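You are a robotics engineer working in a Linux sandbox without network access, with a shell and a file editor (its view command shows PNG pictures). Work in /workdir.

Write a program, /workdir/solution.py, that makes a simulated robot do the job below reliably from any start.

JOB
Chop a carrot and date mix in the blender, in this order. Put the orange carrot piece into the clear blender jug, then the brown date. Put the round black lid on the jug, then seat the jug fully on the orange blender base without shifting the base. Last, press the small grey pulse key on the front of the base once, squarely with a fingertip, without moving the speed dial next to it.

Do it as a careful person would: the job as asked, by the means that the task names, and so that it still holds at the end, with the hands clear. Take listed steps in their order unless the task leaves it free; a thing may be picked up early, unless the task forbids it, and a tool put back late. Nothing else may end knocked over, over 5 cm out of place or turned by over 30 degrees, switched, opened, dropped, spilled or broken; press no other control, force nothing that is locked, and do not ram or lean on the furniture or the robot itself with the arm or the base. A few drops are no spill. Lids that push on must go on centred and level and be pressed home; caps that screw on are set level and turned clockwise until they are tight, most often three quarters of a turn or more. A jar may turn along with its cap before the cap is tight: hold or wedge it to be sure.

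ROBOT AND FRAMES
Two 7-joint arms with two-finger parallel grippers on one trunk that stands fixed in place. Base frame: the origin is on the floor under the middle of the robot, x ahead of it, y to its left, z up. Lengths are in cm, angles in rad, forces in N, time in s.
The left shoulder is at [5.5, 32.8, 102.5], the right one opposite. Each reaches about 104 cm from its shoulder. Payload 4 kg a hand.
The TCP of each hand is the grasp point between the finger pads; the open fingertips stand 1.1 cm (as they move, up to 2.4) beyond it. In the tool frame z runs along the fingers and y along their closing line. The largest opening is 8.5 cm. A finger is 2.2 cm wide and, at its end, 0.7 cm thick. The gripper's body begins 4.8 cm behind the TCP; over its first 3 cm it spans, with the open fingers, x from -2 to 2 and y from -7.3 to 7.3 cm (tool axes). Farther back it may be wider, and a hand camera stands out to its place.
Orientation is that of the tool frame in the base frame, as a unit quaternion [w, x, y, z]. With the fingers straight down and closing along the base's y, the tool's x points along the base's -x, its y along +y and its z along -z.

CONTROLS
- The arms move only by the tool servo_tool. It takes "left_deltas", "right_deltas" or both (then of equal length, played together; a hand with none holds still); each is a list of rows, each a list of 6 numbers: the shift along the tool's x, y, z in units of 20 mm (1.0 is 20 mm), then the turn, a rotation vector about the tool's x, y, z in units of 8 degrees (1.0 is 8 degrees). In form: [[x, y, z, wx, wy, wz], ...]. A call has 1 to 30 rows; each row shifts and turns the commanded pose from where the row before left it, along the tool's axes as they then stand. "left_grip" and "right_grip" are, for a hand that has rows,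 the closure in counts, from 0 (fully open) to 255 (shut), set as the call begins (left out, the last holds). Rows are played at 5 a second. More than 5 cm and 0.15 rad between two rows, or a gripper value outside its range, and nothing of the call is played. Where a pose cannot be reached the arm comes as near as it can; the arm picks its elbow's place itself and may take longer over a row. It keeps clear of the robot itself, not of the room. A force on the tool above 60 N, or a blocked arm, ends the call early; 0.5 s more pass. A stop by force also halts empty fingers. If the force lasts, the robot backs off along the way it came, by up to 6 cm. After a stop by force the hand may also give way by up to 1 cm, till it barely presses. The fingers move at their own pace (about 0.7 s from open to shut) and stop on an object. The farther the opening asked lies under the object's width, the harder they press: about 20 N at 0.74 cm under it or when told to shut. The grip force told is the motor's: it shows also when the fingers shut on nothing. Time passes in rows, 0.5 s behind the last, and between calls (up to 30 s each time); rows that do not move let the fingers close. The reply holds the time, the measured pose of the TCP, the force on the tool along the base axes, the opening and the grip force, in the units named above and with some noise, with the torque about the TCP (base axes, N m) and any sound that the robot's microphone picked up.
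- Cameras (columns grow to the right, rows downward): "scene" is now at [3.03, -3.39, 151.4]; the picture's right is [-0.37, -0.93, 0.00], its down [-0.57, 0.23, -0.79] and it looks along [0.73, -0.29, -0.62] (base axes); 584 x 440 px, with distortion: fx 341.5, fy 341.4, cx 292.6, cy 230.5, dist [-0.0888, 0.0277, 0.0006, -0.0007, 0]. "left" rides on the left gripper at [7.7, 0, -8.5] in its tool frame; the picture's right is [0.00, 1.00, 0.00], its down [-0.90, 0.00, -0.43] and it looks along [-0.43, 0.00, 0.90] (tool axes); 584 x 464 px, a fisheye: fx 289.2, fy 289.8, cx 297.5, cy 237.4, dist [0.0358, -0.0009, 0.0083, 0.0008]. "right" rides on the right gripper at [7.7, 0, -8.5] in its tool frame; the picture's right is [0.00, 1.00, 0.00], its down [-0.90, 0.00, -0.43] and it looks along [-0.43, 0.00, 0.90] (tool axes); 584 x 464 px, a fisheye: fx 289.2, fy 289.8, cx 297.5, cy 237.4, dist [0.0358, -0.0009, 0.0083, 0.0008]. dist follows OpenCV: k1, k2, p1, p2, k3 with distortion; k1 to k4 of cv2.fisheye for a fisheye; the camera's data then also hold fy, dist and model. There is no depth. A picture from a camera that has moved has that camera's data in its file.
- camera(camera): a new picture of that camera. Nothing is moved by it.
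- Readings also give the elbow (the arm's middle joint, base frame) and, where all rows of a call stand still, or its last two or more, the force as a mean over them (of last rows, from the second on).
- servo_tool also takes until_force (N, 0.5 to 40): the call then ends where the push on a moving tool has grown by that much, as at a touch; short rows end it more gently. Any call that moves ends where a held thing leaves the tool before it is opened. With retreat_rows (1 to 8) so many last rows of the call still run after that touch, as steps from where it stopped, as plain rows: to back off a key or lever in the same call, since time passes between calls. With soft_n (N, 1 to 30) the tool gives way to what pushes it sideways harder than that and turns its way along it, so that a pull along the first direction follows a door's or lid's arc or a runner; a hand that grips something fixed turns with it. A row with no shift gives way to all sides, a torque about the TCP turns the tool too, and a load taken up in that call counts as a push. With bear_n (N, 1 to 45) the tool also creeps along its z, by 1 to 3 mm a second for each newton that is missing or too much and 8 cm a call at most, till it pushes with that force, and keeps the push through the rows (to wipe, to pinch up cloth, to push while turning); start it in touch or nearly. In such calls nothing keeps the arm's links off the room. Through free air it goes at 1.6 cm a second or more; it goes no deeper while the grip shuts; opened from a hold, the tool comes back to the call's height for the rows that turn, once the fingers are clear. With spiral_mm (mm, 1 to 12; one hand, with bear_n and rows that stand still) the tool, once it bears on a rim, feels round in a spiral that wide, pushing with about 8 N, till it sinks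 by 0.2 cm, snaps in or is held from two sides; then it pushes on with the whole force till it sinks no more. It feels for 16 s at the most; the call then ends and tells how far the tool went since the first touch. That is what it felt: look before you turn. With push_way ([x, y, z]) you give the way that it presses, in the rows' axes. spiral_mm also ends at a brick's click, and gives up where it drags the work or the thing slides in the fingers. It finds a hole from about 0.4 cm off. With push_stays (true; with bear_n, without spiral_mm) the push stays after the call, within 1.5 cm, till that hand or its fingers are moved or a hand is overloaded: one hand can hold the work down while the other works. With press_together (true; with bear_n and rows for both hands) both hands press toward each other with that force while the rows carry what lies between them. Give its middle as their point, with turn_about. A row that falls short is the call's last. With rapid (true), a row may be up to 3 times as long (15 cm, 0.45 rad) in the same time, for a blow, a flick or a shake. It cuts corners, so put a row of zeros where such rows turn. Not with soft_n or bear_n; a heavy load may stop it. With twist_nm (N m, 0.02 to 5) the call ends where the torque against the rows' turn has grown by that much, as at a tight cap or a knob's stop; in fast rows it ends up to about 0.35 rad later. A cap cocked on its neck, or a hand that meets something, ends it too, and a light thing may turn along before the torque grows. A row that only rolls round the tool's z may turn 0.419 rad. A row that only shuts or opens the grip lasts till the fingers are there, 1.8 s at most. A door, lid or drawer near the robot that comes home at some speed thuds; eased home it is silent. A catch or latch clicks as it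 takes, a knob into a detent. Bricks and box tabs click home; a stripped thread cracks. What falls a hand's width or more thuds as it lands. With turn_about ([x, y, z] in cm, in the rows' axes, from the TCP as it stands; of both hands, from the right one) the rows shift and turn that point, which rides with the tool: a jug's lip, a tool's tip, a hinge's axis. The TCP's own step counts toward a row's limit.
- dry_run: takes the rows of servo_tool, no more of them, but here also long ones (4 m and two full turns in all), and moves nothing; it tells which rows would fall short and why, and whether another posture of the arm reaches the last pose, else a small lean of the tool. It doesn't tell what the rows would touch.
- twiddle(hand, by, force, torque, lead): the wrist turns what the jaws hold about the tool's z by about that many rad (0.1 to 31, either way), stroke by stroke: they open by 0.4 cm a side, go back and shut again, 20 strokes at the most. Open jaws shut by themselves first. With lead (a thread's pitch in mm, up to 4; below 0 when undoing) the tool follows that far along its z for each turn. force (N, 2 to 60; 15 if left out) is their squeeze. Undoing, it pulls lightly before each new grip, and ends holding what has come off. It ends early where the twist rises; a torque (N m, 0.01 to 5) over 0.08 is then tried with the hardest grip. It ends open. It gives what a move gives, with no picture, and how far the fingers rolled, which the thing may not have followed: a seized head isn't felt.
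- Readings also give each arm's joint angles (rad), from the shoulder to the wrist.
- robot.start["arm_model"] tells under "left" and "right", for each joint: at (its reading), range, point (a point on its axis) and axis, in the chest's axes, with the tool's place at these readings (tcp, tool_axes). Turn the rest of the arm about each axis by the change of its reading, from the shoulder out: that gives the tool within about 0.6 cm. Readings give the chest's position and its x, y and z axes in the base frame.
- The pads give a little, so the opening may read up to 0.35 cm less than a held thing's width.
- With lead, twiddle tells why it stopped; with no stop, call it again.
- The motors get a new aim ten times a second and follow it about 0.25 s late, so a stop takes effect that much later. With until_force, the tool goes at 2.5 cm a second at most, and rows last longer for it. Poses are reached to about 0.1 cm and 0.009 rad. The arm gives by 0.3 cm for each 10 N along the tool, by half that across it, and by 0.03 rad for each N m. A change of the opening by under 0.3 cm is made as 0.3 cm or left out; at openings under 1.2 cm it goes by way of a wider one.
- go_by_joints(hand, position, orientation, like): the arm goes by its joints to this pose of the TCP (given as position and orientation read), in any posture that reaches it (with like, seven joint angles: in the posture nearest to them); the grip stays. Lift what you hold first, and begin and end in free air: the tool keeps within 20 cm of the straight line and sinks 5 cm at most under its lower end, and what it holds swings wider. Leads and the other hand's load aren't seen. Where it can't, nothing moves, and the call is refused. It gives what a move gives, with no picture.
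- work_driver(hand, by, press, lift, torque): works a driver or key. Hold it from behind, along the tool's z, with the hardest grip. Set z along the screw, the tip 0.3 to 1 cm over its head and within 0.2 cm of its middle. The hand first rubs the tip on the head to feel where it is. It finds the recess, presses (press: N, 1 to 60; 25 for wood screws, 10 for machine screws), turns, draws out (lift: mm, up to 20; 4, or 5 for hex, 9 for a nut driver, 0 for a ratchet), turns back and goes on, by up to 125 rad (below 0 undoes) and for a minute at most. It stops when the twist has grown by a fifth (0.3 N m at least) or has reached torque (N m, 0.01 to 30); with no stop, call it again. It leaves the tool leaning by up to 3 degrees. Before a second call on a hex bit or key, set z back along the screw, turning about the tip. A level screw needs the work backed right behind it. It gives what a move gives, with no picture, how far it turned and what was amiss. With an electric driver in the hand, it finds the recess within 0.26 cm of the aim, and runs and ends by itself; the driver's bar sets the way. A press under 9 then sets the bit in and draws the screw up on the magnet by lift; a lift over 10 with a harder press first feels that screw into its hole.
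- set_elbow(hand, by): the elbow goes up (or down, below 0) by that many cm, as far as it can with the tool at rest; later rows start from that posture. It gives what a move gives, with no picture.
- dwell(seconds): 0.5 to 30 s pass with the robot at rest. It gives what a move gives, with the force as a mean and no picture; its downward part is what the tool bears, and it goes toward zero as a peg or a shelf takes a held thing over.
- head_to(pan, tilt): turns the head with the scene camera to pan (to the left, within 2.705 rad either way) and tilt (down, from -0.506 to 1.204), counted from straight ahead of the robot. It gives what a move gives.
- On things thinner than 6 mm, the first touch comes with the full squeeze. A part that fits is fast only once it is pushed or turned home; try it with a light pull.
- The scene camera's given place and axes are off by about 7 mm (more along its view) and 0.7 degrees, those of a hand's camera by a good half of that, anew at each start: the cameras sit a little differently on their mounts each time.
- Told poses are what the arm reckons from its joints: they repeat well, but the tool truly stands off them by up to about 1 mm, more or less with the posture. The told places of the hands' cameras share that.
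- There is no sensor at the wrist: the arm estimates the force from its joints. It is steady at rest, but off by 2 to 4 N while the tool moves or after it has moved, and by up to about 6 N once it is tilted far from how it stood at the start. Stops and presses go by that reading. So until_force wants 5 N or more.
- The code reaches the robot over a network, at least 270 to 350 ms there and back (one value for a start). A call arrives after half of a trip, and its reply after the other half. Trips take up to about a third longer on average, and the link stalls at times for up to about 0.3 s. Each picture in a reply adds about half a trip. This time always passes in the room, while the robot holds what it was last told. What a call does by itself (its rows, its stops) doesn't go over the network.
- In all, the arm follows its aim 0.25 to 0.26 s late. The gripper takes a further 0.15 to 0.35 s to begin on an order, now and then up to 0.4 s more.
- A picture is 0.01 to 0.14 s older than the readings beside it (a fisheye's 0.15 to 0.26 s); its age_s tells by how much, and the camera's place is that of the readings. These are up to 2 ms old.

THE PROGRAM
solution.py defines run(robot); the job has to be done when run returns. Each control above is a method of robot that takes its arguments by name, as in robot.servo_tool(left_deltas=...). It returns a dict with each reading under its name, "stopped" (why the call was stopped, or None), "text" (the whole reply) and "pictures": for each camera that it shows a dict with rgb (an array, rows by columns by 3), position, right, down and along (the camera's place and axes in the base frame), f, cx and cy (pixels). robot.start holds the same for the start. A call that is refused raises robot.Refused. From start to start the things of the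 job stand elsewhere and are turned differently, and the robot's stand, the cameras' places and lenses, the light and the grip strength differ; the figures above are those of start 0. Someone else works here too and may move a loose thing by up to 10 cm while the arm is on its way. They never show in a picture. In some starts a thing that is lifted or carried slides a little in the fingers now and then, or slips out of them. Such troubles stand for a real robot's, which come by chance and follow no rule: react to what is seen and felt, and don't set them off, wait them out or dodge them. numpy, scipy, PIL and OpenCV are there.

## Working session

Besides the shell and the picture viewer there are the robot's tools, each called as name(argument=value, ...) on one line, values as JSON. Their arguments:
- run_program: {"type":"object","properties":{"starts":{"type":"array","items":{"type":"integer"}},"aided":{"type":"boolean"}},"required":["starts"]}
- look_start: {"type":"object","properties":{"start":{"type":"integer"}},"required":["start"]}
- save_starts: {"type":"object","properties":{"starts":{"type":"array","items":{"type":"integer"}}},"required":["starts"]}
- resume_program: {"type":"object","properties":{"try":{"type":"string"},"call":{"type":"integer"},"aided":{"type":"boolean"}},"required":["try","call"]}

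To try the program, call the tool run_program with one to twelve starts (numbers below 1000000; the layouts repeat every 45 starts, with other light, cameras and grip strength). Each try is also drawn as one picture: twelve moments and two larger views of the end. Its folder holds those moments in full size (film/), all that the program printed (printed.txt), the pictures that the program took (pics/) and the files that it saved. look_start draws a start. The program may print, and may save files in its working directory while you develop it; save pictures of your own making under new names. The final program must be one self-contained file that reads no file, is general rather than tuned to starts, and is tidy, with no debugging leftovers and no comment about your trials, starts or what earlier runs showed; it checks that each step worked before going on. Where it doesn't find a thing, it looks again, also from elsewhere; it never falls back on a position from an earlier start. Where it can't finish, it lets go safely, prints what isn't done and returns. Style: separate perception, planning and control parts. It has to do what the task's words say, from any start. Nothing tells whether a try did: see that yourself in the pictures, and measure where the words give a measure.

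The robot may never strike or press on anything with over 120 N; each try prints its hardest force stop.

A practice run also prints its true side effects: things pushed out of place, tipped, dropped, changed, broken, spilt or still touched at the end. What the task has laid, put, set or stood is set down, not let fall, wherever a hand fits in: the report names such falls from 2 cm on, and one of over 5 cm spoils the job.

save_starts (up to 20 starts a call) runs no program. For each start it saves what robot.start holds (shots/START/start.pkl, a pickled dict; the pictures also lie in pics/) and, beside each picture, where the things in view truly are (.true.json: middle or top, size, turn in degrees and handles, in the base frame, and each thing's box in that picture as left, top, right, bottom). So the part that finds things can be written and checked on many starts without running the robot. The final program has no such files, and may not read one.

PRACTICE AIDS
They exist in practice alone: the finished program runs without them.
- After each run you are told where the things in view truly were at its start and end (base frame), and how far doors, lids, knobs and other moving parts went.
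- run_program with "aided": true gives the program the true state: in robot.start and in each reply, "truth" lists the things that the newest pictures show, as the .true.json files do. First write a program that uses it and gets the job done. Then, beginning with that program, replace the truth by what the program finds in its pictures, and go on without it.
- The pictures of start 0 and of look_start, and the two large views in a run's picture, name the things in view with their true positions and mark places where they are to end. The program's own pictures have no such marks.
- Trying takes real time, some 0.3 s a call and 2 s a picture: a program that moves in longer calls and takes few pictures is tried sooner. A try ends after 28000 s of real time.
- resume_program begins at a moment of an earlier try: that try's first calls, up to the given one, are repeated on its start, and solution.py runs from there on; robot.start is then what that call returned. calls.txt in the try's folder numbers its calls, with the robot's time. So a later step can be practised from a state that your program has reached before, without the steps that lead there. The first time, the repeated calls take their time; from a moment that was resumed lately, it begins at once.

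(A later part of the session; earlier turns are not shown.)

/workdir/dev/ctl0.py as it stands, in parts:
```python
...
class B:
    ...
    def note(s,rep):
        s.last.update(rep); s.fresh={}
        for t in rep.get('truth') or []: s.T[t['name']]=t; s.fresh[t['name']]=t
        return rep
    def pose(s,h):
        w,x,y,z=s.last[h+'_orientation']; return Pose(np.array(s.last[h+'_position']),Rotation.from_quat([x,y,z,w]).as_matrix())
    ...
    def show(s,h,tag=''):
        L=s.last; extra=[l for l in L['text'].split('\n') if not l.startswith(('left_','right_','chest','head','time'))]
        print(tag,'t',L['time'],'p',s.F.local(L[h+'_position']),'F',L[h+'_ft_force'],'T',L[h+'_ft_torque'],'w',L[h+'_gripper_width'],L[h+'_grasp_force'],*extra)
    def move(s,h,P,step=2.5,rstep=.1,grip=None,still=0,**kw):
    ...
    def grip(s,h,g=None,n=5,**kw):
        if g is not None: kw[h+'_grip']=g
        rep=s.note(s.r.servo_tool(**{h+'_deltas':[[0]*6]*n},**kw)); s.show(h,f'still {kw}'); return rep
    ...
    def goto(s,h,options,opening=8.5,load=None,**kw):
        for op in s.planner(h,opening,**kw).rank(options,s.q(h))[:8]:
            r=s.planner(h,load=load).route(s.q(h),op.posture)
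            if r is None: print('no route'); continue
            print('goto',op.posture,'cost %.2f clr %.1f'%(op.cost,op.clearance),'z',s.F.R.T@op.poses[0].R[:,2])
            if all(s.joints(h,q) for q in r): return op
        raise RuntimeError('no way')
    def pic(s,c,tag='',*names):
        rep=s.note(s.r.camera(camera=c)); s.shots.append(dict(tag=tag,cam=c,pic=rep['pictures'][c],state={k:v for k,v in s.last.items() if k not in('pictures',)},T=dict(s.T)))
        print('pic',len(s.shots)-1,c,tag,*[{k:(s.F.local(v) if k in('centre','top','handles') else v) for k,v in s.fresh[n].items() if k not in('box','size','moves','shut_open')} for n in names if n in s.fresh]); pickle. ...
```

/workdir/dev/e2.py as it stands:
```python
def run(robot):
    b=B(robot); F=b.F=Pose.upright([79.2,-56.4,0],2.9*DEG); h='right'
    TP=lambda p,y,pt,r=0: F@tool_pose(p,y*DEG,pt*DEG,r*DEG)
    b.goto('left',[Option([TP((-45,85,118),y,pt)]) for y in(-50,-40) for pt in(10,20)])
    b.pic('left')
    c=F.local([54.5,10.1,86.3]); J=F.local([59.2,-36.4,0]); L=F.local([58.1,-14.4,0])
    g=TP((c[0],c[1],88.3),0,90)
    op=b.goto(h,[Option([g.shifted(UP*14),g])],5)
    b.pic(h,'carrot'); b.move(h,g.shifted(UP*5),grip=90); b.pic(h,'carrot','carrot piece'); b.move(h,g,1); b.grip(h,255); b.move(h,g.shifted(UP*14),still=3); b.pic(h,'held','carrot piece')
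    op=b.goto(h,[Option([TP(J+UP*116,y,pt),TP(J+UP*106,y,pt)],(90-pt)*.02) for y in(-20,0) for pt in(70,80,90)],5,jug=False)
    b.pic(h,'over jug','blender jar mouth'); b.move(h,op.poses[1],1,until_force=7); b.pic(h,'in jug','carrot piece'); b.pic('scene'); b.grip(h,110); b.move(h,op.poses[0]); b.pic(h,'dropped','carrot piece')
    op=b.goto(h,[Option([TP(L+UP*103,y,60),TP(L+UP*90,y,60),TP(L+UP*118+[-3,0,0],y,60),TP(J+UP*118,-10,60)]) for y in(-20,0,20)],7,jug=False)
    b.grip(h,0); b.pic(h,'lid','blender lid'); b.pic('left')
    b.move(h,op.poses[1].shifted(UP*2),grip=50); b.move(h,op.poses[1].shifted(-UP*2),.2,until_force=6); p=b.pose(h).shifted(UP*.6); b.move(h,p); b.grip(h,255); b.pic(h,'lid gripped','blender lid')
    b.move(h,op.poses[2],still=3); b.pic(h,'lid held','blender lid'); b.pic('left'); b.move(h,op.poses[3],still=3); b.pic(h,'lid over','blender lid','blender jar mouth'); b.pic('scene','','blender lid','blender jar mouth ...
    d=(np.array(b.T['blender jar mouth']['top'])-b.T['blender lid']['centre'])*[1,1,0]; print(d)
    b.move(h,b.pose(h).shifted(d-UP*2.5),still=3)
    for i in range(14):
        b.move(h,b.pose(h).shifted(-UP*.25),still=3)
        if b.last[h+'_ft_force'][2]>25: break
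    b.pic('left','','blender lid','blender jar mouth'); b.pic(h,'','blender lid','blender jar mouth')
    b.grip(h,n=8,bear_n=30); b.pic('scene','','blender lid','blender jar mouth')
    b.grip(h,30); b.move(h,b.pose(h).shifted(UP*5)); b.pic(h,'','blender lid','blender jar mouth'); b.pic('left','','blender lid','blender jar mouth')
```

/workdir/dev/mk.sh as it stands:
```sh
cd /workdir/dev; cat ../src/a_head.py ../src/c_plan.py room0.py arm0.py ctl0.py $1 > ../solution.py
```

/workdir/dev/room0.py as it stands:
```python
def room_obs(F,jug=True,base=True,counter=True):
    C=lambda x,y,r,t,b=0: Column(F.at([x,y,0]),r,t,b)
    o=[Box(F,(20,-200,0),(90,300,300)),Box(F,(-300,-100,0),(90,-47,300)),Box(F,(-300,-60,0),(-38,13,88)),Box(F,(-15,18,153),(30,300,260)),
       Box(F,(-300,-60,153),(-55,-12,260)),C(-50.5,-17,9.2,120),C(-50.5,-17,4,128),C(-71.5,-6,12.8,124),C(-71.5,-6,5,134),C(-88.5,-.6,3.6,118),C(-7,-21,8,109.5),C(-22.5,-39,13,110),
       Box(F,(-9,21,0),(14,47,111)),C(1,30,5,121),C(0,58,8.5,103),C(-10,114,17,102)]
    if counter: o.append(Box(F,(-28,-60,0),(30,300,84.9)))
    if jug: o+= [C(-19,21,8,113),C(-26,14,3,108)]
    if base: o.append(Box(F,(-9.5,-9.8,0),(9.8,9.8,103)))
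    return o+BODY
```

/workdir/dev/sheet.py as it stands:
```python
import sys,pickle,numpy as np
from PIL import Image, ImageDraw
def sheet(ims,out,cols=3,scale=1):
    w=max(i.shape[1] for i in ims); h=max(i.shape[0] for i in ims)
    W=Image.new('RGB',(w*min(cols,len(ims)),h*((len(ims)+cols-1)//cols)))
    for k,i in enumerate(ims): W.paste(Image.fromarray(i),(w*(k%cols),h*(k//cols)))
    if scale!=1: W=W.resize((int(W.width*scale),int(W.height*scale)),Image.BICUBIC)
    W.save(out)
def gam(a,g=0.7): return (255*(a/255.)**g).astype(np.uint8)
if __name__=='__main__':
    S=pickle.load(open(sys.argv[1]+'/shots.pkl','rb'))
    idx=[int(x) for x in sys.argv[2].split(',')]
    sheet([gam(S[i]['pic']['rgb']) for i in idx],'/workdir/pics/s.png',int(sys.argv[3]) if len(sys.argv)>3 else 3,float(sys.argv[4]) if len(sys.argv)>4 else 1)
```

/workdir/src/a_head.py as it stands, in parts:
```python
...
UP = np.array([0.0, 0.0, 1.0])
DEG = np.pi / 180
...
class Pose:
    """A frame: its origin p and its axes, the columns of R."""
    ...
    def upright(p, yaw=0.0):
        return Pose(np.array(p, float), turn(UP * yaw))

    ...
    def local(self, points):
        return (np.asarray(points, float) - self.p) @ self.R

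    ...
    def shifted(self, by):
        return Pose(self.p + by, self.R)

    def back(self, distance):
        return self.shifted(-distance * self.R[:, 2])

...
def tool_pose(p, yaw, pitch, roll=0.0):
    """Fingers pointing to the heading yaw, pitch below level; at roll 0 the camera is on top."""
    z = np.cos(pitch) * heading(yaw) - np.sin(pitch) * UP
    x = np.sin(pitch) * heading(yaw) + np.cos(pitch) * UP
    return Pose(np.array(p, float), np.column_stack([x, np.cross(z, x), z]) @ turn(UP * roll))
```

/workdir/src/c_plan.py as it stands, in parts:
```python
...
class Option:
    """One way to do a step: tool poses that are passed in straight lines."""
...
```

run_program(starts=[0], aided=true)

```text
start 0: the program ran to its end; ended at 108 s after 60 calls; force stops 0; side effects: none; picture: runs/006_start0/film.png
truly, at the start (base frame, cm): carrot piece middle [54.5, 10.1, 86.3], turned -177.0 degrees; blender jar middle [57.6, -38.1, 97.5], turned 138.0 degrees; date middle [72.9, 16.2, 85.8], turned 74.0 degrees; blender lid middle [58.1, -14.4, 87.5], turned -177.0 degrees; blender jar mouth top [59.2, -36.4, 109.9], turned 138.0 degrees; blender drive top [79.2, -56.4, 101.5], turned -87.0 degrees; blender beater middle [59.2, -36.4, 88.0], turned to -0.0 degrees (shut 0.0, open 360.0); faceted water tumbler middle [64.2, 48.7, 93.8], turned -177.0 degrees; faceted water tumbler middle [73.0, 43.9, 93.8], turned -177.0 degrees; juicer switch middle [72.9, -31.9, 91.5], turned to -0.0 degrees (shut 0.0, open 44.0); faceted water tumbler middle [65.9, 58.5, 93.8], turned -177.0 degrees; 10 litre water bottle middle [29.6, -75.9, 108.0], turned -177.0 degrees; 20 litre water bottle middle [8.0, -65.9, 111.0], turned -177.0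 degrees
truly, at the end (base frame, cm): carrot piece middle [71.5, -19.1, 86.3], turned -6.0 degrees; blender jar middle [58.0, -37.7, 97.5], turned 136.0 degrees; date middle [72.9, 16.2, 85.8], turned 74.0 degrees; blender lid middle [58.0, -13.2, 87.6], turned -174.0 degrees; blender jar mouth top [59.5, -36.1, 109.9], turned 136.0 degrees; blender drive top [79.2, -56.4, 101.5], turned -87.0 degrees; blender pulse key middle [68.9, -60.9, 96.4], slid to -0.0 (shut 0.0, open 0.4); blender speed dial middle [67.9, -54.8, 95.7], turned to 0.0 degrees (shut 0.0, open 100.0); small pail middle [73.2, -77.7, 103.0], turned -177.0 degrees; blender middle [79.1, -56.4, 93.9], turned -87.0 degrees; milk powder tin middle [73.2, -77.7, 90.7], turned -127.0 degrees; blender beater middle [59.5, -36.1, 88.0], turned to -0.0 degrees (shut 0.0, open 360.0); juicer switch middle [72.9, -31.9, 91.5], turned to -0.0 degrees (shut 0.0, open 44.0); blender plug middle [99.4, -66.4, 102.0], turned -87.0 degrees; 10 litre water bottle middle [29.6, -75.9, 108.0], turned -177.0 degrees; blender cord middle [95.7, -64.2, 88.9]
truly, parts that move: blender beater turns from 0 (shut) to 360 (open) degrees: -0 at the start, -0 to -0 on the way, -0 at the end; juicer switch turns from 0 (shut) to 44 (open) degrees: -0 at the start, -0 to -0 on the way, -0 at the end; blender speed dial turns from 0 (shut) to 100 (open) degrees: 0 at the start, 0 to 0 on the way, 0 at the end; blender pulse key slides from 0 (shut) to 4 (open) mm: -0 at the start, -0 to -0 on the way, -0 at the end
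ve err 0.03 0.000 t 92.6 p [-18.64  -2.02 112.88] F [-0.2, -0.8, 2.0] T [0.14, 0.31, 0.04] w 0.0 15.8 right joints allow a turn about the tool's z of: [4.014, -1.92]
move err 0.02 0.000 t 94.3 p [-18.65  -2.04 112.63] F [0.4, 0.1, 0.8] T [0.07, 0.29, -0.01] w 0.0 16.3 right joints allow a turn about the tool's z of: [4.014, -1.92]
move err 0.02 0.000 t 96.0 p [-18.64  -2.03 112.37] F [1.4, 1.7, 0.7] T [-0.2, 0.36, -0.19] w 0.0 15.8 right joints allow a turn about the tool's z of: [4.014, -1.92]
move err 0.08 0.000 t 97.6 p [-18.66  -1.96 112.1 ] F [1.2, -0.2, 2.4] T [0.01, 0.47, -0.05] w 0.0 15.8 right joints allow a turn about the tool's z of: [4.189, -1.92]
pic 15 left  {'name': 'blender lid', 'centre': array([-18.99,  44.22,  87.6 ]), 'yaw': -174.0, 'tilt': 0, 'foot_top_z': [85.0, 90.2], 'handles': array([[-18.99,  44.22,  89.2 ]])} {'name': 'blender jar mouth', 'top': array([-18.65,  21.27, 109.9 ]), 'yaw': 136.0}
pic 16 right  {'name': 'blender lid', 'centre': array([-18.99,  44.22,  87.6 ]), 'yaw': -174.0, 'tilt': 0, 'foot_top_z': [85.0, 90.2], 'handles': array([[-18.99,  44.22,  89.2 ]])} {'name': 'blender jar mouth', 'top': array([-18.65,  21.27, 109.9 ]), 'yaw': 136.0}
still {'bear_n': 30} t 101.3 p [-16.29  -2.46 107.9 ] F [-1.0, -0.5, 1.9] T [0.04, 0.23, 0.11] w 0.0 15.8 right joints allow a turn about the tool's z of: [4.189, -1.92]
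pic 17 scene  {'name': 'blender lid', 'centre': array([-18.99,  44.22,  87.6 ]), 'yaw': -174.0, 'tilt': 0, 'foot_top_z': [85.0, 90.2], 'handles': array([[-18.99,  44.22,  89.2 ]])} {'name': 'blender jar mouth', 'top': array([-18.65,  21.27, 109.9 ]), 'yaw': 136.0}
still {'right_grip': 30} t 104.5 p [-16.29  -2.44 107.94] F [-0.9, -0.4, 1.9] T [0.03, 0.22, 0.09] w 7.52 0.1 right joints allow a turn about the tool's z of: [4.189, -1.92]
move err 0.27 0.009 t 107.0 p [-16.22  -2.21 113.06] F [-0.7, -1.7, 1.8] T [0.21, 0.15, 0.05] w 7.52 0.1 right joints allow a turn about the tool's z of: [0.0, 0.0]
pic 18 right  {'name': 'blender lid', 'centre': array([-18.99,  44.22,  87.6 ]), 'yaw': -174.0, 'tilt': 0, 'foot_top_z': [85.0, 90.2], 'handles': array([[-18.99,  44.22,  89.2 ]])} {'name': 'blender jar mouth', 'top': array([-18.65,  21.27, 109.9 ]), 'yaw': 136.0}
pic 19 left  {'name': 'blender lid', 'centre': array([-18.99,  44.22,  87.6 ]), 'yaw': -174.0, 'tilt': 0, 'foot_top_z': [85.0, 90.2], 'handles': array([[-18.99,  44.22,  89.2 ]])} {'name': 'blender jar mouth', 'top': array([-18.65,  21.27, 109.9 ]), 'yaw': 136.0}
```

```bash
cd /workdir/runs/006_start0; sed 's/[a-z]* joints allow.*//; s/array//g' printed.txt | cut -c1-260 | head -44; python3 /workdir/dev/sheet.py . 0,2,3,5,7,10
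```

```text
goto [-1.91  1.23 -2.63  2.33  0.55  0.72 -0.03] cost 0.74 clr 12.2 z [ 0.6  -0.72 -0.34]
joints dq 1.22 dt 5.0 err 0.004 t 5.0 p [-39.74  95.06 109.1 ] F [-1.3, -0.1, 0.6] T [-0.08, 0.09, -0.02] w 8.51 0.0
joints dq 1.32 dt 4.8 err 0.010 t 9.8 p [-45.01  85.04 117.94] F [-0.6, -1.4, 1.0] T [0.27, 0.17, -0.03] w 8.51 0.1
pic 0 left 
goto [-2.38 -0.95 -2.78  0.43 -0.3   1.78 -0.56] cost 1.48 clr 1.3 z [ 0. -0. -1.]
joints dq 0.53 dt 3.4 err 0.066 t 13.2 p [-34.17  23.07 125.16] F [0.1, 0.2, 1.2] T [0.04, 0.04, 0.01] w 8.51 0.1
joints dq 1.52 dt 5.4 err 0.099 t 18.6 p [-21.25  67.65 102.28] F [0.5, 0.0, 1.3] T [-0.04, 0.09, 0.0] w 8.51 0.0
pic 1 right carrot
move err 0.06 0.003 t 20.8 p [-21.36  67.64  93.32] F [-1.7, -0.6, 0.3] T [0.18, -0.11, 0.0] w 5.53 0.0 
pic 2 right carrot {'name': 'carrot piece', 'centre': ([-21.3 ,  67.66,  86.3 ]), 'yaw': -177.0, 'tilt': 92, 'foot_top_z': [84.5, 88.1]}
move err 0.42 0.011 t 24.2 p [-21.23  67.76  88.7 ] F [-1.7, -0.1, 8.5] T [0.15, -0.25, -0.02] w 5.79 6.1 
still {'right_grip': 255} t 26.4 p [-21.23  67.75  88.7 ] F [-1.7, -0.5, 9.4] T [0.13, -0.14, 0.02] w 5.79 19.1 
move err 0.42 0.011 t 29.1 p [-21.31  67.58 101.89] F [-0.3, -0.4, 1.2] T [0.08, -0.05, 0.03] w 5.79 19.0 
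pic 3 right held {'name': 'carrot piece', 'centre': ([-21.41,  67.57,  99.5 ]), 'yaw': -177.0, 'tilt': 93, 'foot_top_z': [97.7, 101.4]}
goto [-2.72 -0.58 -2.    0.95 -0.58  1.7   0.16] cost 0.32 clr 4.1 z [ 0.16 -0.06 -0.98]
joints dq 0.41 dt 3.6 err 0.076 t 32.7 p [-19.45  47.98 126.39] F [0.2, -0.4, 0.9] T [0.19, 0.14, -0.04] w 5.79 18.3
joints dq 0.53 dt 2.7 err 0.046 t 35.4 p [-18.97  21.03 115.98] F [-1.0, -0.6, 1.1] T [0.15, -0.04, 0.09] w 5.79 19.0
pic 4 right over jug {'name': 'blender jar mouth', 'top': ([-18.96,  20.99, 109.9 ]), 'yaw': 138.0}
move err 0.06 0.005 t 41.5 p [-18.95  20.95 106.04] F [0.8, 0.1, -0.8] T [-0.02, 0.08, -0.07] w 5.79 18.8 
pic 5 right in jug {'name': 'carrot piece', 'centre': ([-18.68,  20.67, 103.8 ]), 'yaw': 175.0, 'tilt': 90, 'foot_top_z': [102.2, 105.3]}
pic 6 scene 
still {'right_grip': 110} t 44.4 p [-18.98  20.85 106.12] F [0.8, 0.8, -0.2] T [-0.13, 0.07, -0.05] w 5.79 18.7 
move err 0.08 0.008 t 46.1 p [-18.96  21.06 115.96] F [0.0, -1.0, -1.0] T [0.22, 0.0, 0.06] w 5.79 17.8 
pic 7 right dropped {'name': 'carrot piece', 'centre': ([-18.67,  20.87, 113.6 ]), 'yaw': 150.0, 'tilt': 90, 'foot_top_z': [112.1, 115.1]}
goto [-2.24 -0.37 -2.27  1.71 -0.63  0.74  0.64] cost 0.18 clr 3.5 z [ 0.47  0.17 -0.87]
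joints dq 0.50 dt 3.3 err 0.069 t 49.4 p [-17.12  45.26 128.27] F [1.8, -0.6, 0.0] T [-0.01, 0.28, 0.13] w 5.79 18.6
joints dq 0.56 dt 2.5 err 0.067 t 51.9 p [-18.96  42.98 103.04] F [0.0, -1.1, 1.6] T [0.04, 0.31, 0.01] w 5.79 18.4
still {'right_grip': 0} t 54.3 p [-18.92  43.03 103.  ] F [-0.1, -0.3, 1.6] T [-0.04, 0.3, -0.11] w 8.47 0.0 
pic 8 right lid {'name': 'blender lid', 'centre': ([-18.95,  43.01,  87.6 ]), 'yaw': -177.0, 'tilt': 0, 'foot_top_z': [85.0, 90.2], 'handles': ([[-18.95,  43.01,  89.2 ]])}
pic 9 left 
move err 0.16 0.003 t 57.2 p [-19.02  42.98  92.14] F [0.6, 0.7, 5.4] T [-0.05, 0.33, -0.11] w 6.95 0.8 
move err 4.13 0.007 t 59.0 p [-19.02  42.96  92.13] F [-0.4, 0.0, 2.7] T [0.01, -0.04, -0.17] w 6.92 0.5 
move err 0.15 0.004 t 60.0 p [-19.03  42.95  92.58] F [-0.1, 1.0, -0.5] T [-0.1, 0.15, -0.15] w 6.88 0.0 
still {'right_grip': 255} t 62.7 p [-18.98  42.96  92.8 ] F [0.4, -0.2, 3.9] T [-0.08, 0.37, 0.07] w 0.0 9.7 
pic 10 right lid gripped {'name': 'blender lid', 'centre': ([-18.99,  44.22,  87.5 ]), 'yaw': -174.0, 'tilt': 0, 'foot_top_z': [84.9, 90.1], 'handles': ([[-18.99,  44.22,  89.1 ]])}
move err 21.38 0.004 t 64.5 p [-19.53  42.92  96.76] F [0.4, -1.5, -1.5] T [0.24, 0.06, -0.07] w 0.0 16.4 
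pic 11 right lid held {'name': 'blender lid', 'centre': ([-18.99,  44.22,  87.6 ]), 'yaw': -174.0, 'tilt': 0, 'foot_top_z': [85.0, 90.2], 'handles': ([[-18.99,  44.22,  89.2 ]])}
pic 12 left 
move err 0.04 0.006 t 69.6 p [-18.94  20.98 117.97] F [0.7, -1.8, 0.5] T [0.21, 0.27, 0.2] w 0.0 15.7 
pic 13 right lid over {'name': 'blender lid', 'centre': ([-18.99,  44.22,  87.6 ]), 'yaw': -174.0, 'tilt': 0, 'foot_top_z': [85.0, 90.2], 'handles': ([[-18.99,  44.22,  89.2 ]])}
pic 14 scene  {'name': 'blender lid', 'centre': ([-18.99,  44.22,  87.6 ]), 'yaw': -174.0, 'tilt': 0, 'foot_top_z': [85.0, 90.2], 'handles': ([[-18.99,  44.22,  89.2 ]])} {'name': 'blender jar mouth', 'top': ([-18.65,  21.27, 109.9 ]), 'yaw': 136.0}
[  1.5 -22.9   0. ]
move err 0.19 0.008 t 74.3 p [-18.69  -1.99 115.64] F [0.4, -1.6, 0.8] T [0.24, 0.3, -0.04] w 0.0 16.3 
move err 0.08 0.000 t 75.9 p [-18.69  -2.01 115.31] F [-0.1, -1.4, 1.3] T [0.22, 0.31, 0.06] w 0.0 15.5 
```

View /workdir/pics/s.png

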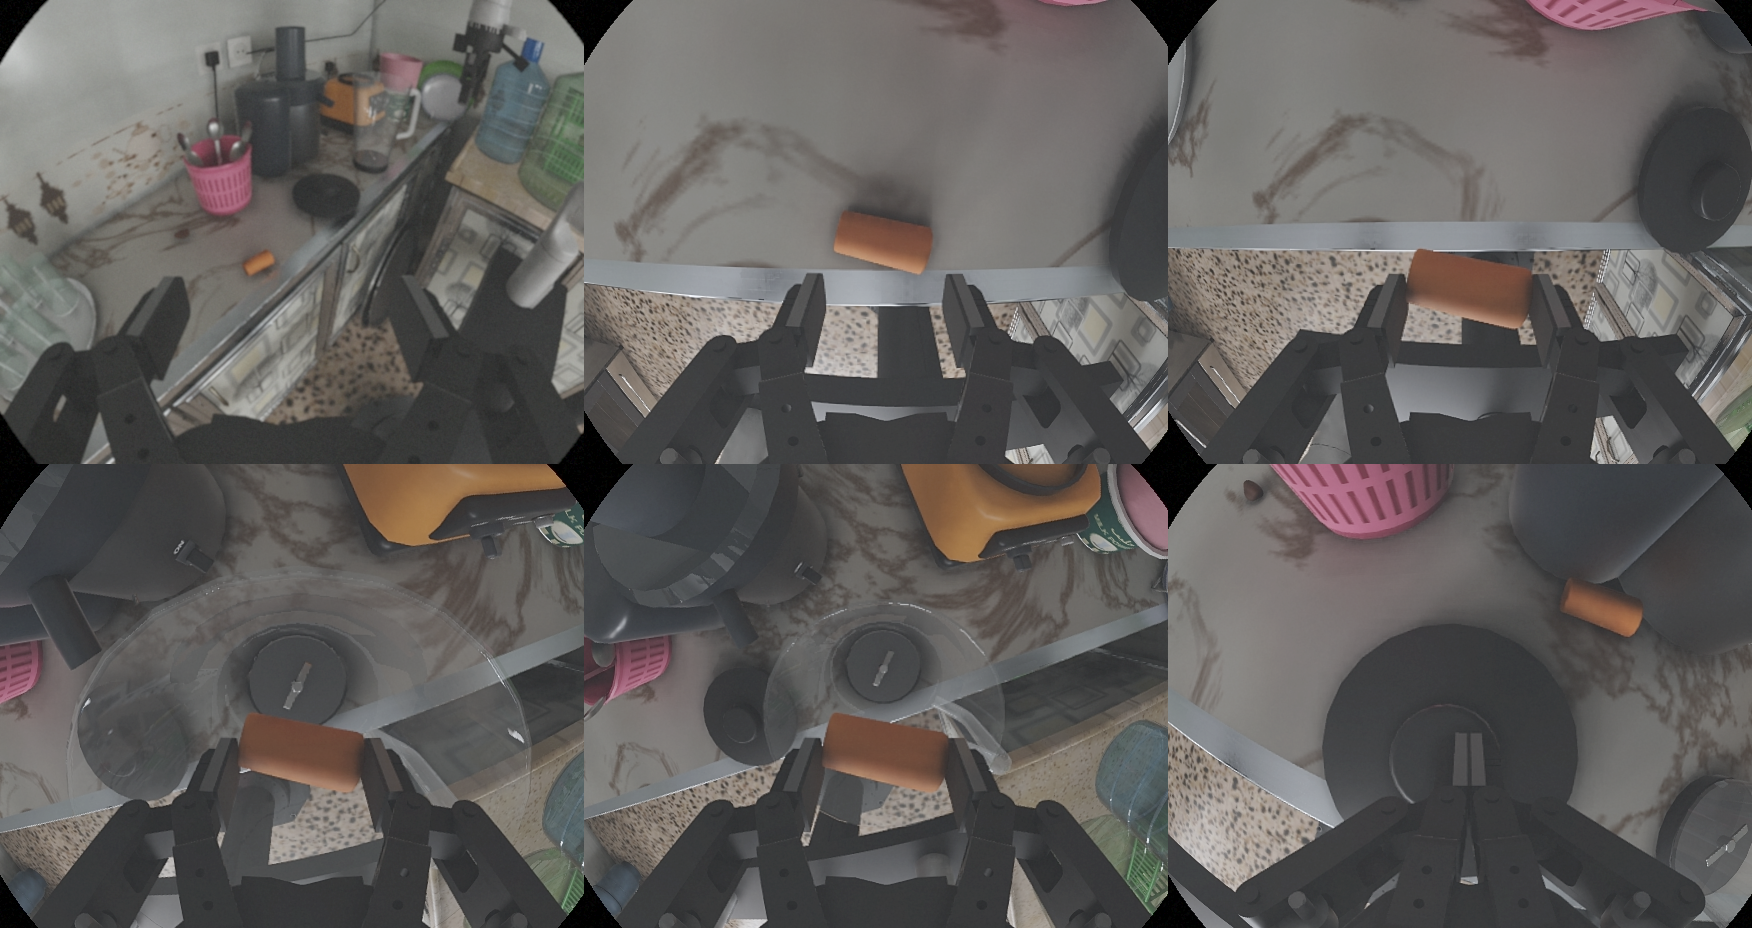

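```bash
cd /workdir/dev; python3 - <<'E'
s=open('ctl0.py').read()
s=s.replace("('left_','right_','chest','head','time')","('left_','right_','chest','head','time','left joints','right joints')")
open('ctl0.py','w').write(s)
s=open('e2.py').read()
s=s.replace("g=TP((c[0],c[1],88.3),0,90)","g=TP((c[0],c[1],87.8),80,90)").replace("b.grip(h,110)","b.grip(h,135)").replace("J+UP*106","J+UP*107")
s+="    print('.'*2500)\n"
open('e2.py','w').write(s)
E
sh mk.sh e2.py
```

```text
(no output)
```

run_program(starts=[0], aided=true)

```text
start 0: the program ran to its end; ended at 103 s after 55 calls; force stops 0; side effects: none; picture: runs/007_start0/film.png
truly, at the start (base frame, cm): carrot piece middle [54.5, 10.1, 86.3], turned -177.0 degrees; blender jar middle [57.6, -38.1, 97.5], turned 138.0 degrees; date middle [72.9, 16.2, 85.8], turned 74.0 degrees; blender lid middle [58.1, -14.4, 87.5], turned -177.0 degrees; blender jar mouth top [59.2, -36.4, 109.9], turned 138.0 degrees; blender drive top [79.2, -56.4, 101.5], turned -87.0 degrees; blender beater middle [59.2, -36.4, 88.0], turned to -0.0 degrees (shut 0.0, open 360.0); faceted water tumbler middle [64.2, 48.7, 93.8], turned -177.0 degrees; faceted water tumbler middle [73.0, 43.9, 93.8], turned -177.0 degrees; juicer switch middle [72.9, -31.9, 91.5], turned to -0.0 degrees (shut 0.0, open 44.0); faceted water tumbler middle [65.9, 58.5, 93.8], turned -177.0 degrees; 10 litre water bottle middle [29.6, -75.9, 108.0], turned -177.0 degrees; 20 litre water bottle middle [8.0, -65.9, 111.0], turned -177.0 degrees
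truly, at the end (base frame, cm): carrot piece middle [58.5, -34.4, 88.5], turned 98.0 degrees; blender jar middle [57.7, -38.1, 97.5], turned 138.0 degrees; date middle [72.9, 16.2, 85.8], turned 74.0 degrees; blender lid middle [59.3, -36.4, 111.3], turned 153.0 degrees; blender jar mouth top [59.2, -36.4, 109.9], turned 138.0 degrees; blender drive top [79.2, -56.4, 101.5], turned -87.0 degrees; blender pulse key middle [68.9, -60.9, 96.4], slid to -0.0 (shut 0.0, open 0.4); blender speed dial middle [67.9, -54.8, 95.7], turned to 0.0 degrees (shut 0.0, open 100.0); blender beater middle [59.2, -36.4, 88.0], turned to 33.0 degrees (shut 0.0, open 360.0); juicer switch middle [72.9, -31.9, 91.5], turned to -0.0 degrees (shut 0.0, open 44.0); centrifugal juicer middle [78.2, -23.1, 102.9], turned -87.0 degrees; blender middle [79.1, -56.4, 93.9], turned -87.0 degrees; steel table spoon middle [74.9, -3.6, 94.1], turned 75.0 degrees; centrifugal juicer plug middle [96.7, -12.5, 114.0], turned -87.0 degrees; steel table spoon middle [70.9, 1.2, 94.1], turned 3.0 degrees
truly, parts that move: blender beater turns from 0 (shut) to 360 (open) degrees: -0 at the start, -0 to 33 on the way, 33 at the end; juicer switch turns from 0 (shut) to 44 (open) degrees: -0 at the start, -0 to -0 on the way, -0 at the end; blender speed dial turns from 0 (shut) to 100 (open) degrees: 0 at the start, 0 to 0 on the way, 0 at the end; blender pulse key slides from 0 (shut) to 4 (open) mm: -0 at the start, -0 to -0 on the way, -0 at the end
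................................................................................................................................................................................................................................................................................................................................................................................................................................................................................................................................................................................................................................................................................................................................................................................................................................................................................................................................................................................................................................................................................................................................................................................................................................................................................................................................................................................................................................................................................................................................................................................................................................................................................................................................................................................................................................................................................................................................................................................................................................................................................................................................................................................................................................................................................................................................................................................................................................................................................................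...................................................................................................
```

```bash
cd /workdir/runs/007_start0; sed 's/array//g; s/.name.: //g; s/.handles.*\]\])//' printed.txt | cut -c1-240 | sed -n '14,$p' | grep -v '\.\.\.\.'; python3 /workdir/dev/sheet.py . 5,7,8,11,13,18
```

```text
pic 3 right held {'carrot piece', 'centre': ([-21.21,  67.56, 100.4 ]), 'yaw': -175.0, 'tilt': 93, 'foot_top_z': [98.5, 102.2]}
goto [ 0.26  0.44  0.63  0.99 -0.32  1.61  0.32] cost 0.31 clr 4.4 z [ 0.17  0.   -0.98]
joints dq 0.41 dt 3.2 err 0.054 t 35.9 p [-15.73  49.05 123.33] F [-0.3, -0.6, 0.7] T [0.09, 0.16, -0.05] w 2.83 19.6
joints dq 0.57 dt 2.4 err 0.033 t 38.3 p [-19.02  20.95 115.97] F [-1.4, -1.4, 1.0] T [0.14, -0.05, 0.07] w 2.83 19.6
pic 4 right over jug {'blender jar mouth', 'top': ([-18.96,  20.99, 109.9 ]), 'yaw': 138.0}
move err 0.14 0.005 t 43.4 p [-18.94  21.13 107.03] F [-1.1, -0.3, 1.7] T [0.05, 0.05, 0.02] w 2.83 19.8
pic 5 right in jug {'carrot piece', 'centre': ([-18.66,  20.97, 105.6 ]), 'yaw': 56.0, 'tilt': 82, 'foot_top_z': [103.6, 107.7]}
pic 6 scene 
still {'right_grip': 135} t 46.8 p [-18.95  21.11 107.08] F [-1.1, -0.3, 2.2] T [0.04, 0.05, 0.02] w 4.01 0.0 heard: thud
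move err 0.07 0.005 t 48.4 p [-19.    20.93 115.99] F [-1.4, -1.6, -0.1] T [0.34, -0.08, 0.13] w 4.01 0.0
pic 7 right dropped {'carrot piece', 'centre': ([-19.66,  23.02,  88.5 ]), 'yaw': 98.0, 'tilt': 92, 'foot_top_z': [86.7, 90.4]}
goto [ 0.64  0.28  0.42  1.74 -0.3   0.64  0.33] cost 0.16 clr 3.5 z [ 0.47  0.17 -0.87]
joints dq 0.48 dt 3.5 err 0.085 t 51.9 p [-14.3   35.75 127.88] F [-0.5, -2.3, 1.3] T [0.2, 0.19, 0.05] w 4.01 0.1
joints dq 0.57 dt 2.5 err 0.008 t 54.4 p [-18.95  43.01 102.98] F [1.5, -1.5, 1.8] T [0.14, 0.34, 0.22] w 4.01 0.0
still {'right_grip': 0} t 56.8 p [-18.92  43.01 103.02] F [1.0, -1.6, 1.7] T [0.13, 0.29, 0.2] w 8.47 0.0
pic 8 right lid {'blender lid', 'centre': ([-18.95,  43.01,  87.5 ]), 'yaw': -177.0, 'tilt': 0, 'foot_top_z': [84.9, 90.1], }
pic 9 left 
move err 0.11 0.003 t 59.8 p [-18.95  42.9   91.97] F [-1.6, -0.7, 1.1] T [0.02, 0.1, 0.0] w 6.88 0.1
move err 2.13 0.003 t 63.2 p [-18.99  43.08  90.13] F [1.6, -1.4, 3.1] T [0.1, 0.52, 0.19] w 6.88 0.4 stopped in row 13 (right hand): the force on the tool changed by as much as was asked; the commanded pose now lies on the row's line, as f
move err 0.10 0.000 t 64.3 p [-19.03  43.    90.67] F [1.0, -2.4, 1.2] T [0.18, 0.35, 0.05] w 6.88 0.0
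still {'right_grip': 255} t 66.8 p [-19.06  43.02  90.77] F [0.8, -2.2, 1.4] T [0.2, 0.28, -0.01] w 5.79 19.8
pic 10 right lid gripped {'blender lid', 'centre': ([-18.95,  43.01,  87.6 ]), 'yaw': -177.0, 'tilt': 0, 'foot_top_z': [85.0, 90.2], }
move err 0.12 0.006 t 71.0 p [-21.88  43.09 117.94] F [0.5, -1.6, 2.2] T [0.02, 0.44, 0.03] w 5.53 18.8
pic 11 right lid held {'blender lid', 'centre': ([-21.54,  43.15, 114.2 ]), 'yaw': -176.0, 'tilt': 2, 'foot_top_z': [111.2, 117.2], }
pic 12 left 
move err 0.07 0.004 t 75.4 p [-18.92  20.93 118.01] F [-0.1, -0.7, -1.8] T [0.03, 0.1, -0.02] w 5.53 19.3
pic 13 right lid over {'blender lid', 'centre': ([-18.57,  20.87, 114.2 ]), 'yaw': 154.0, 'tilt': 3, 'foot_top_z': [111.2, 117.3], } {'blender jar mouth', 'top': ([-18.96,  20.99, 109.9 ]), 'yaw': 138.0}
pic 14 scene  {'blender lid', 'centre': ([-18.57,  20.87, 114.2 ]), 'yaw': 154.0, 'tilt': 3, 'foot_top_z': [111.2, 117.3], }
[-0.4  0.1 -0. ]
move err 0.06 0.002 t 78.4 p [-19.35  21.1  115.52] F [0.2, -0.5, 1.1] T [0.05, 0.23, -0.01] w 5.53 19.0
move err 0.05 0.001 t 80.1 p [-19.31  21.11 115.28] F [0.3, -1.5, 1.0] T [0.09, 0.22, 0.13] w 5.53 19.2
move err 0.12 0.004 t 81.8 p [-19.32  21.12 115.15] F [0.2, -1.4, 3.0] T [-0.07, 0.2, 0.09] w 5.53 18.9
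move err 0.23 0.003 t 83.5 p [-19.31  21.11 115.13] F [-0.6, -0.5, 8.5] T [-0.3, 0.28, 0.05] w 5.53 19.2
move err 0.25 0.003 t 85.2 p [-19.31  21.11 115.13] F [-1.1, -0.3, 11.4] T [-0.28, 0.34, 0.07] w 5.53 19.1
move err 0.25 0.004 t 86.8 p [-19.31  21.11 115.13] F [-1.7, -0.2, 14.0] T [-0.28, 0.33, 0.07] w 5.53 19.0
move err 0.23 0.008 t 88.5 p [-19.31  21.1  115.11] F [-2.3, -0.1, 17.6] T [-0.11, 0.4, 0.07] w 5.53 19.2
move err 0.24 0.005 t 90.2 p [-19.33  21.1  115.1 ] F [-1.1, -0.3, 20.2] T [-0.05, 0.31, 0.03] w 5.53 19.7
move err 0.24 0.006 t 91.8 p [-19.35  21.06 115.08] F [-0.6, -0.6, 23.7] T [0.09, 0.37, 0.09] w 5.53 19.5
move err 0.24 0.006 t 93.5 p [-19.35  21.05 115.07] F [-1.2, -0.5, 26.2] T [0.16, 0.36, 0.06] w 5.53 19.4
pic 15 left  {'blender lid', 'centre': ([-18.86,  20.98, 111.3 ]), 'yaw': 154.0, 'tilt': 0, 'foot_top_z': [108.7, 113.9], }
pic 16 right  {'blender lid', 'centre': ([-18.86,  20.98, 111.3 ]), 'yaw': 154.0, 'tilt': 0, 'foot_top_z': [108.7, 113.9], } {'blender jar mouth', 'top': ([-18.96,  20.99, 109.9 ]), 'yaw': 138.0}
still {'bear_n': 30} t 97.0 p [-18.97  20.94 114.31] F [-5.8, -2.2, 29.8] T [0.21, 0.41, 0.03] w 5.83 20.1
pic 17 scene  {'blender lid', 'centre': ([-18.47,  20.86, 111.4 ]), 'yaw': 154.0, 'tilt': 1, 'foot_top_z': [108.7, 114.1], } {'blender jar mouth', 'top': ([-18.67,  20.87, 110.  ]), 'yaw': 138.0}
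still {'right_grip': 30} t 100.8 p [-18.88  20.89 114.35] F [0.3, -2.8, 1.3] T [0.34, 0.27, 0.05] w 7.52 0.1
move err 2.02 0.017 t 102.0 p [-18.78  21.05 117.34] F [0.9, -1.3, -0.2] T [0.15, 0.15, -0.05] w 7.56 0.1
pic 18 right  {'blender lid', 'centre': ([-18.86,  20.98, 111.3 ]), 'yaw': 153.0, 'tilt': 0, 'foot_top_z': [108.7, 113.9], } {'blender jar mouth', 'top': ([-18.96,  20.99, 109.9 ]), 'yaw': 138.0}
pic 19 left  {'blender lid', 'centre': ([-18.86,  20.98, 111.3 ]), 'yaw': 153.0, 'tilt': 0, 'foot_top_z': [108.7, 113.9], } {'blender jar mouth', 'top': ([-18.96,  20.99, 109.9 ]), 'yaw': 138.0}
```

View /workdir/pics/s.png

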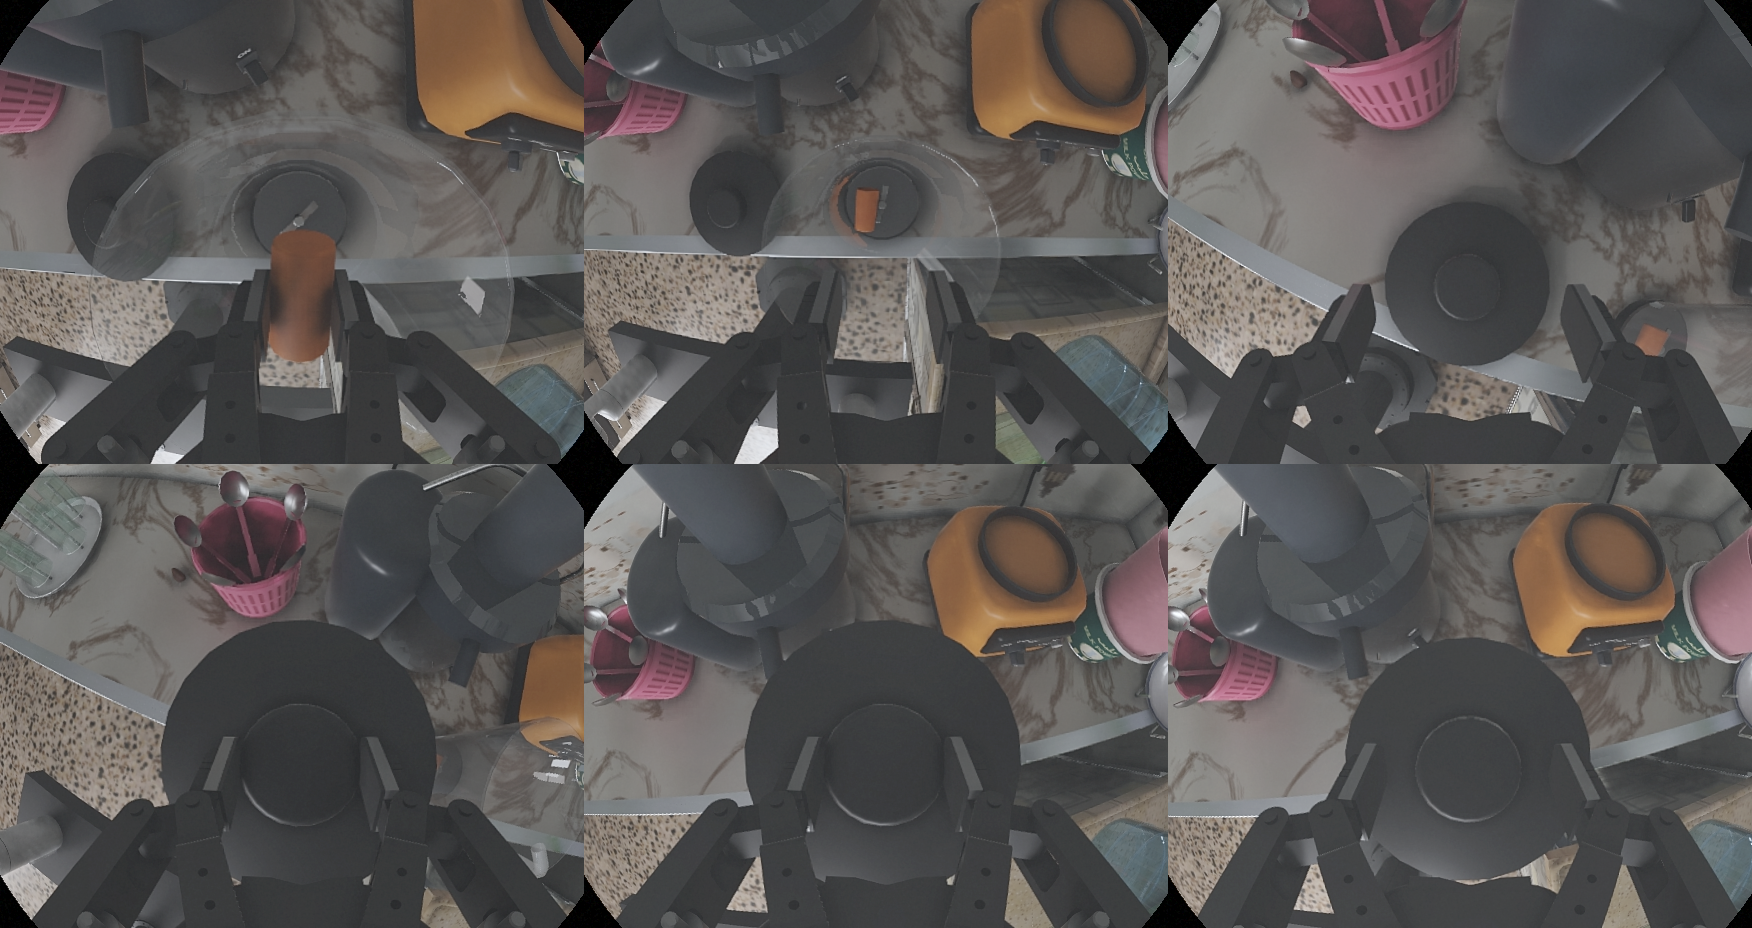

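```bash
cd /workdir/dev
cat > e3.py <<'E'
def run(robot):
    b=B(robot); F=b.F=Pose.upright([79.2,-56.4,0],2.9*DEG); h='right'
    b.note(robot.dwell(seconds=0.5))
    TP=lambda p,y,pt,r=0: F@tool_pose(p,y*DEG,pt*DEG,r*DEG)
    r=b.move(h,b.pose(h).shifted(UP*6)); print(r['stopped'],r['taken'])
    b.goto('left',[Option([TP((-36,50,100),y,pt)]) for y in(-70,-60) for pt in(0,-5)])
    b.pic('left'); b.pic('scene','','blender jar')
    for (y,pt,z,deep) in [(15,30,101,0),(-15,30,101,0),(15,45,104,0)]:
        H=F.local(b.T['blender jar']['handles'][0]); H[2]=z
        g=TP(H,y,pt).back(-deep)
        print('=====',y,pt,z)
        op=b.goto(h,[Option([g.back(5).shifted(UP*3),g.back(4),g,g.shifted(UP*8)])],6,jug=False)
        b.pic(h,'pre'); b.move(h,op.poses[1:3],1,grip=80,still=3); b.pic(h,'at','blender jar'); b.grip(h,255); b.pic(h,'gripped','blender jar')
        b.move(h,g.shifted(UP*1),.5,still=3); b.pic('left','','blender jar')
        b.move(h,g.shifted(UP*4),.5,still=3); b.pic('left','','blender jar'); b.pic(h)
        b.note(robot.dwell(seconds=5)); b.show(h); b.pic('left','','blender jar')
        b.move(h,g,.5,still=3); b.grip(h,60); b.move(h,op.poses[1]); b.move(h,op.poses[0]); b.pic('scene','','blender jar')
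    print(' '*2500)
E
sh mk.sh e3.py
```

```text
(no output)
```

resume_program(try="007_start0", call=55, aided=true)

```text
start 0: the program crashed; ended at 106 s after 2 calls; force stops 0; side effects: none; picture: runs/008_start0/film.png
truly, at the start (base frame, cm): carrot piece middle [54.5, 10.1, 86.3], turned -177.0 degrees; blender jar middle [57.6, -38.1, 97.5], turned 138.0 degrees; date middle [72.9, 16.2, 85.8], turned 74.0 degrees; blender lid middle [58.1, -14.4, 87.5], turned -177.0 degrees; blender jar mouth top [59.2, -36.4, 109.9], turned 138.0 degrees; blender drive top [79.2, -56.4, 101.5], turned -87.0 degrees; blender beater middle [59.2, -36.4, 88.0], turned to -0.0 degrees (shut 0.0, open 360.0); faceted water tumbler middle [64.2, 48.7, 93.8], turned -177.0 degrees; faceted water tumbler middle [73.0, 43.9, 93.8], turned -177.0 degrees; juicer switch middle [72.9, -31.9, 91.5], turned to -0.0 degrees (shut 0.0, open 44.0); faceted water tumbler middle [65.9, 58.5, 93.8], turned -177.0 degrees; 10 litre water bottle middle [29.6, -75.9, 108.0], turned -177.0 degrees; 20 litre water bottle middle [8.0, -65.9, 111.0], turned -177.0 degrees
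truly, at the end (base frame, cm): carrot piece middle [58.5, -34.4, 88.5], turned 98.0 degrees; blender jar middle [57.7, -38.1, 97.5], turned 138.0 degrees; date middle [72.9, 16.2, 85.8], turned 74.0 degrees; blender lid middle [59.3, -36.4, 111.3], turned 153.0 degrees; blender jar mouth top [59.2, -36.4, 109.9], turned 138.0 degrees; blender drive top [79.2, -56.4, 101.5], turned -87.0 degrees; blender pulse key middle [68.9, -60.9, 96.4], slid to -0.0 (shut 0.0, open 0.4); blender speed dial middle [67.9, -54.8, 95.7], turned to 0.0 degrees (shut 0.0, open 100.0); juicer switch middle [72.9, -31.9, 91.5], turned to -0.0 degrees (shut 0.0, open 44.0); blender beater middle [59.2, -36.4, 88.0], turned to 33.0 degrees (shut 0.0, open 360.0); centrifugal juicer middle [78.2, -23.1, 102.9], turned -87.0 degrees; blender middle [79.1, -56.4, 93.9], turned -87.0 degrees; steel table spoon middle [74.9, -3.6, 94.1], turned 75.0 degrees; centrifugal juicer plug middle [96.7, -12.5, 114.0], turned -87.0 degrees
truly, parts that move: blender beater turns from 0 (shut) to 360 (open) degrees: -0 at the start, -0 to 33 on the way, 33 at the end; juicer switch turns from 0 (shut) to 44 (open) degrees: -0 at the start, -0 to -0 on the way, -0 at the end; tin low cupboard door turns from 0 (shut) to 100 (open) degrees: 0 at the start, 0 to 0 on the way, 0 at the end; blender speed dial turns from 0 (shut) to 100 (open) degrees: 0 at the start, 0 to 0 on the way, 0 at the end; blender pulse key slides from 0 (shut) to 4 (open) mm: -0 at the start, -0 to -0 on the way, -0 at the end
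move err 0.06 0.004 t 106.0 p [-18.72  21.05 123.31] F [1.3, -1.9, 0.8] T [0.25, 0.27, 0.14] w 7.52 0.1
Traceback (most recent call last):
  File "solution.py", line 419, in run
    r=b.move(h,b.pose(h).shifted(UP*6)); print(r['stopped'],r['taken'])
                                                            ~^^^^^^^^^
KeyError: 'taken'
```

```bash
cd /workdir/dev; sed -i "s/; print(r\['stopped'\],r\['taken'\])//" e3.py; sed -i "s/L\[h+'_grasp_force'\],\*extra)/L[h+'_grasp_force'],*[e[:110] for e in extra],'STOP '+L['stopped'][:60] if L['stopped'] and not extra else '')/" ctl0.py; sh mk.sh e3.py
```

```text
(no output)
```

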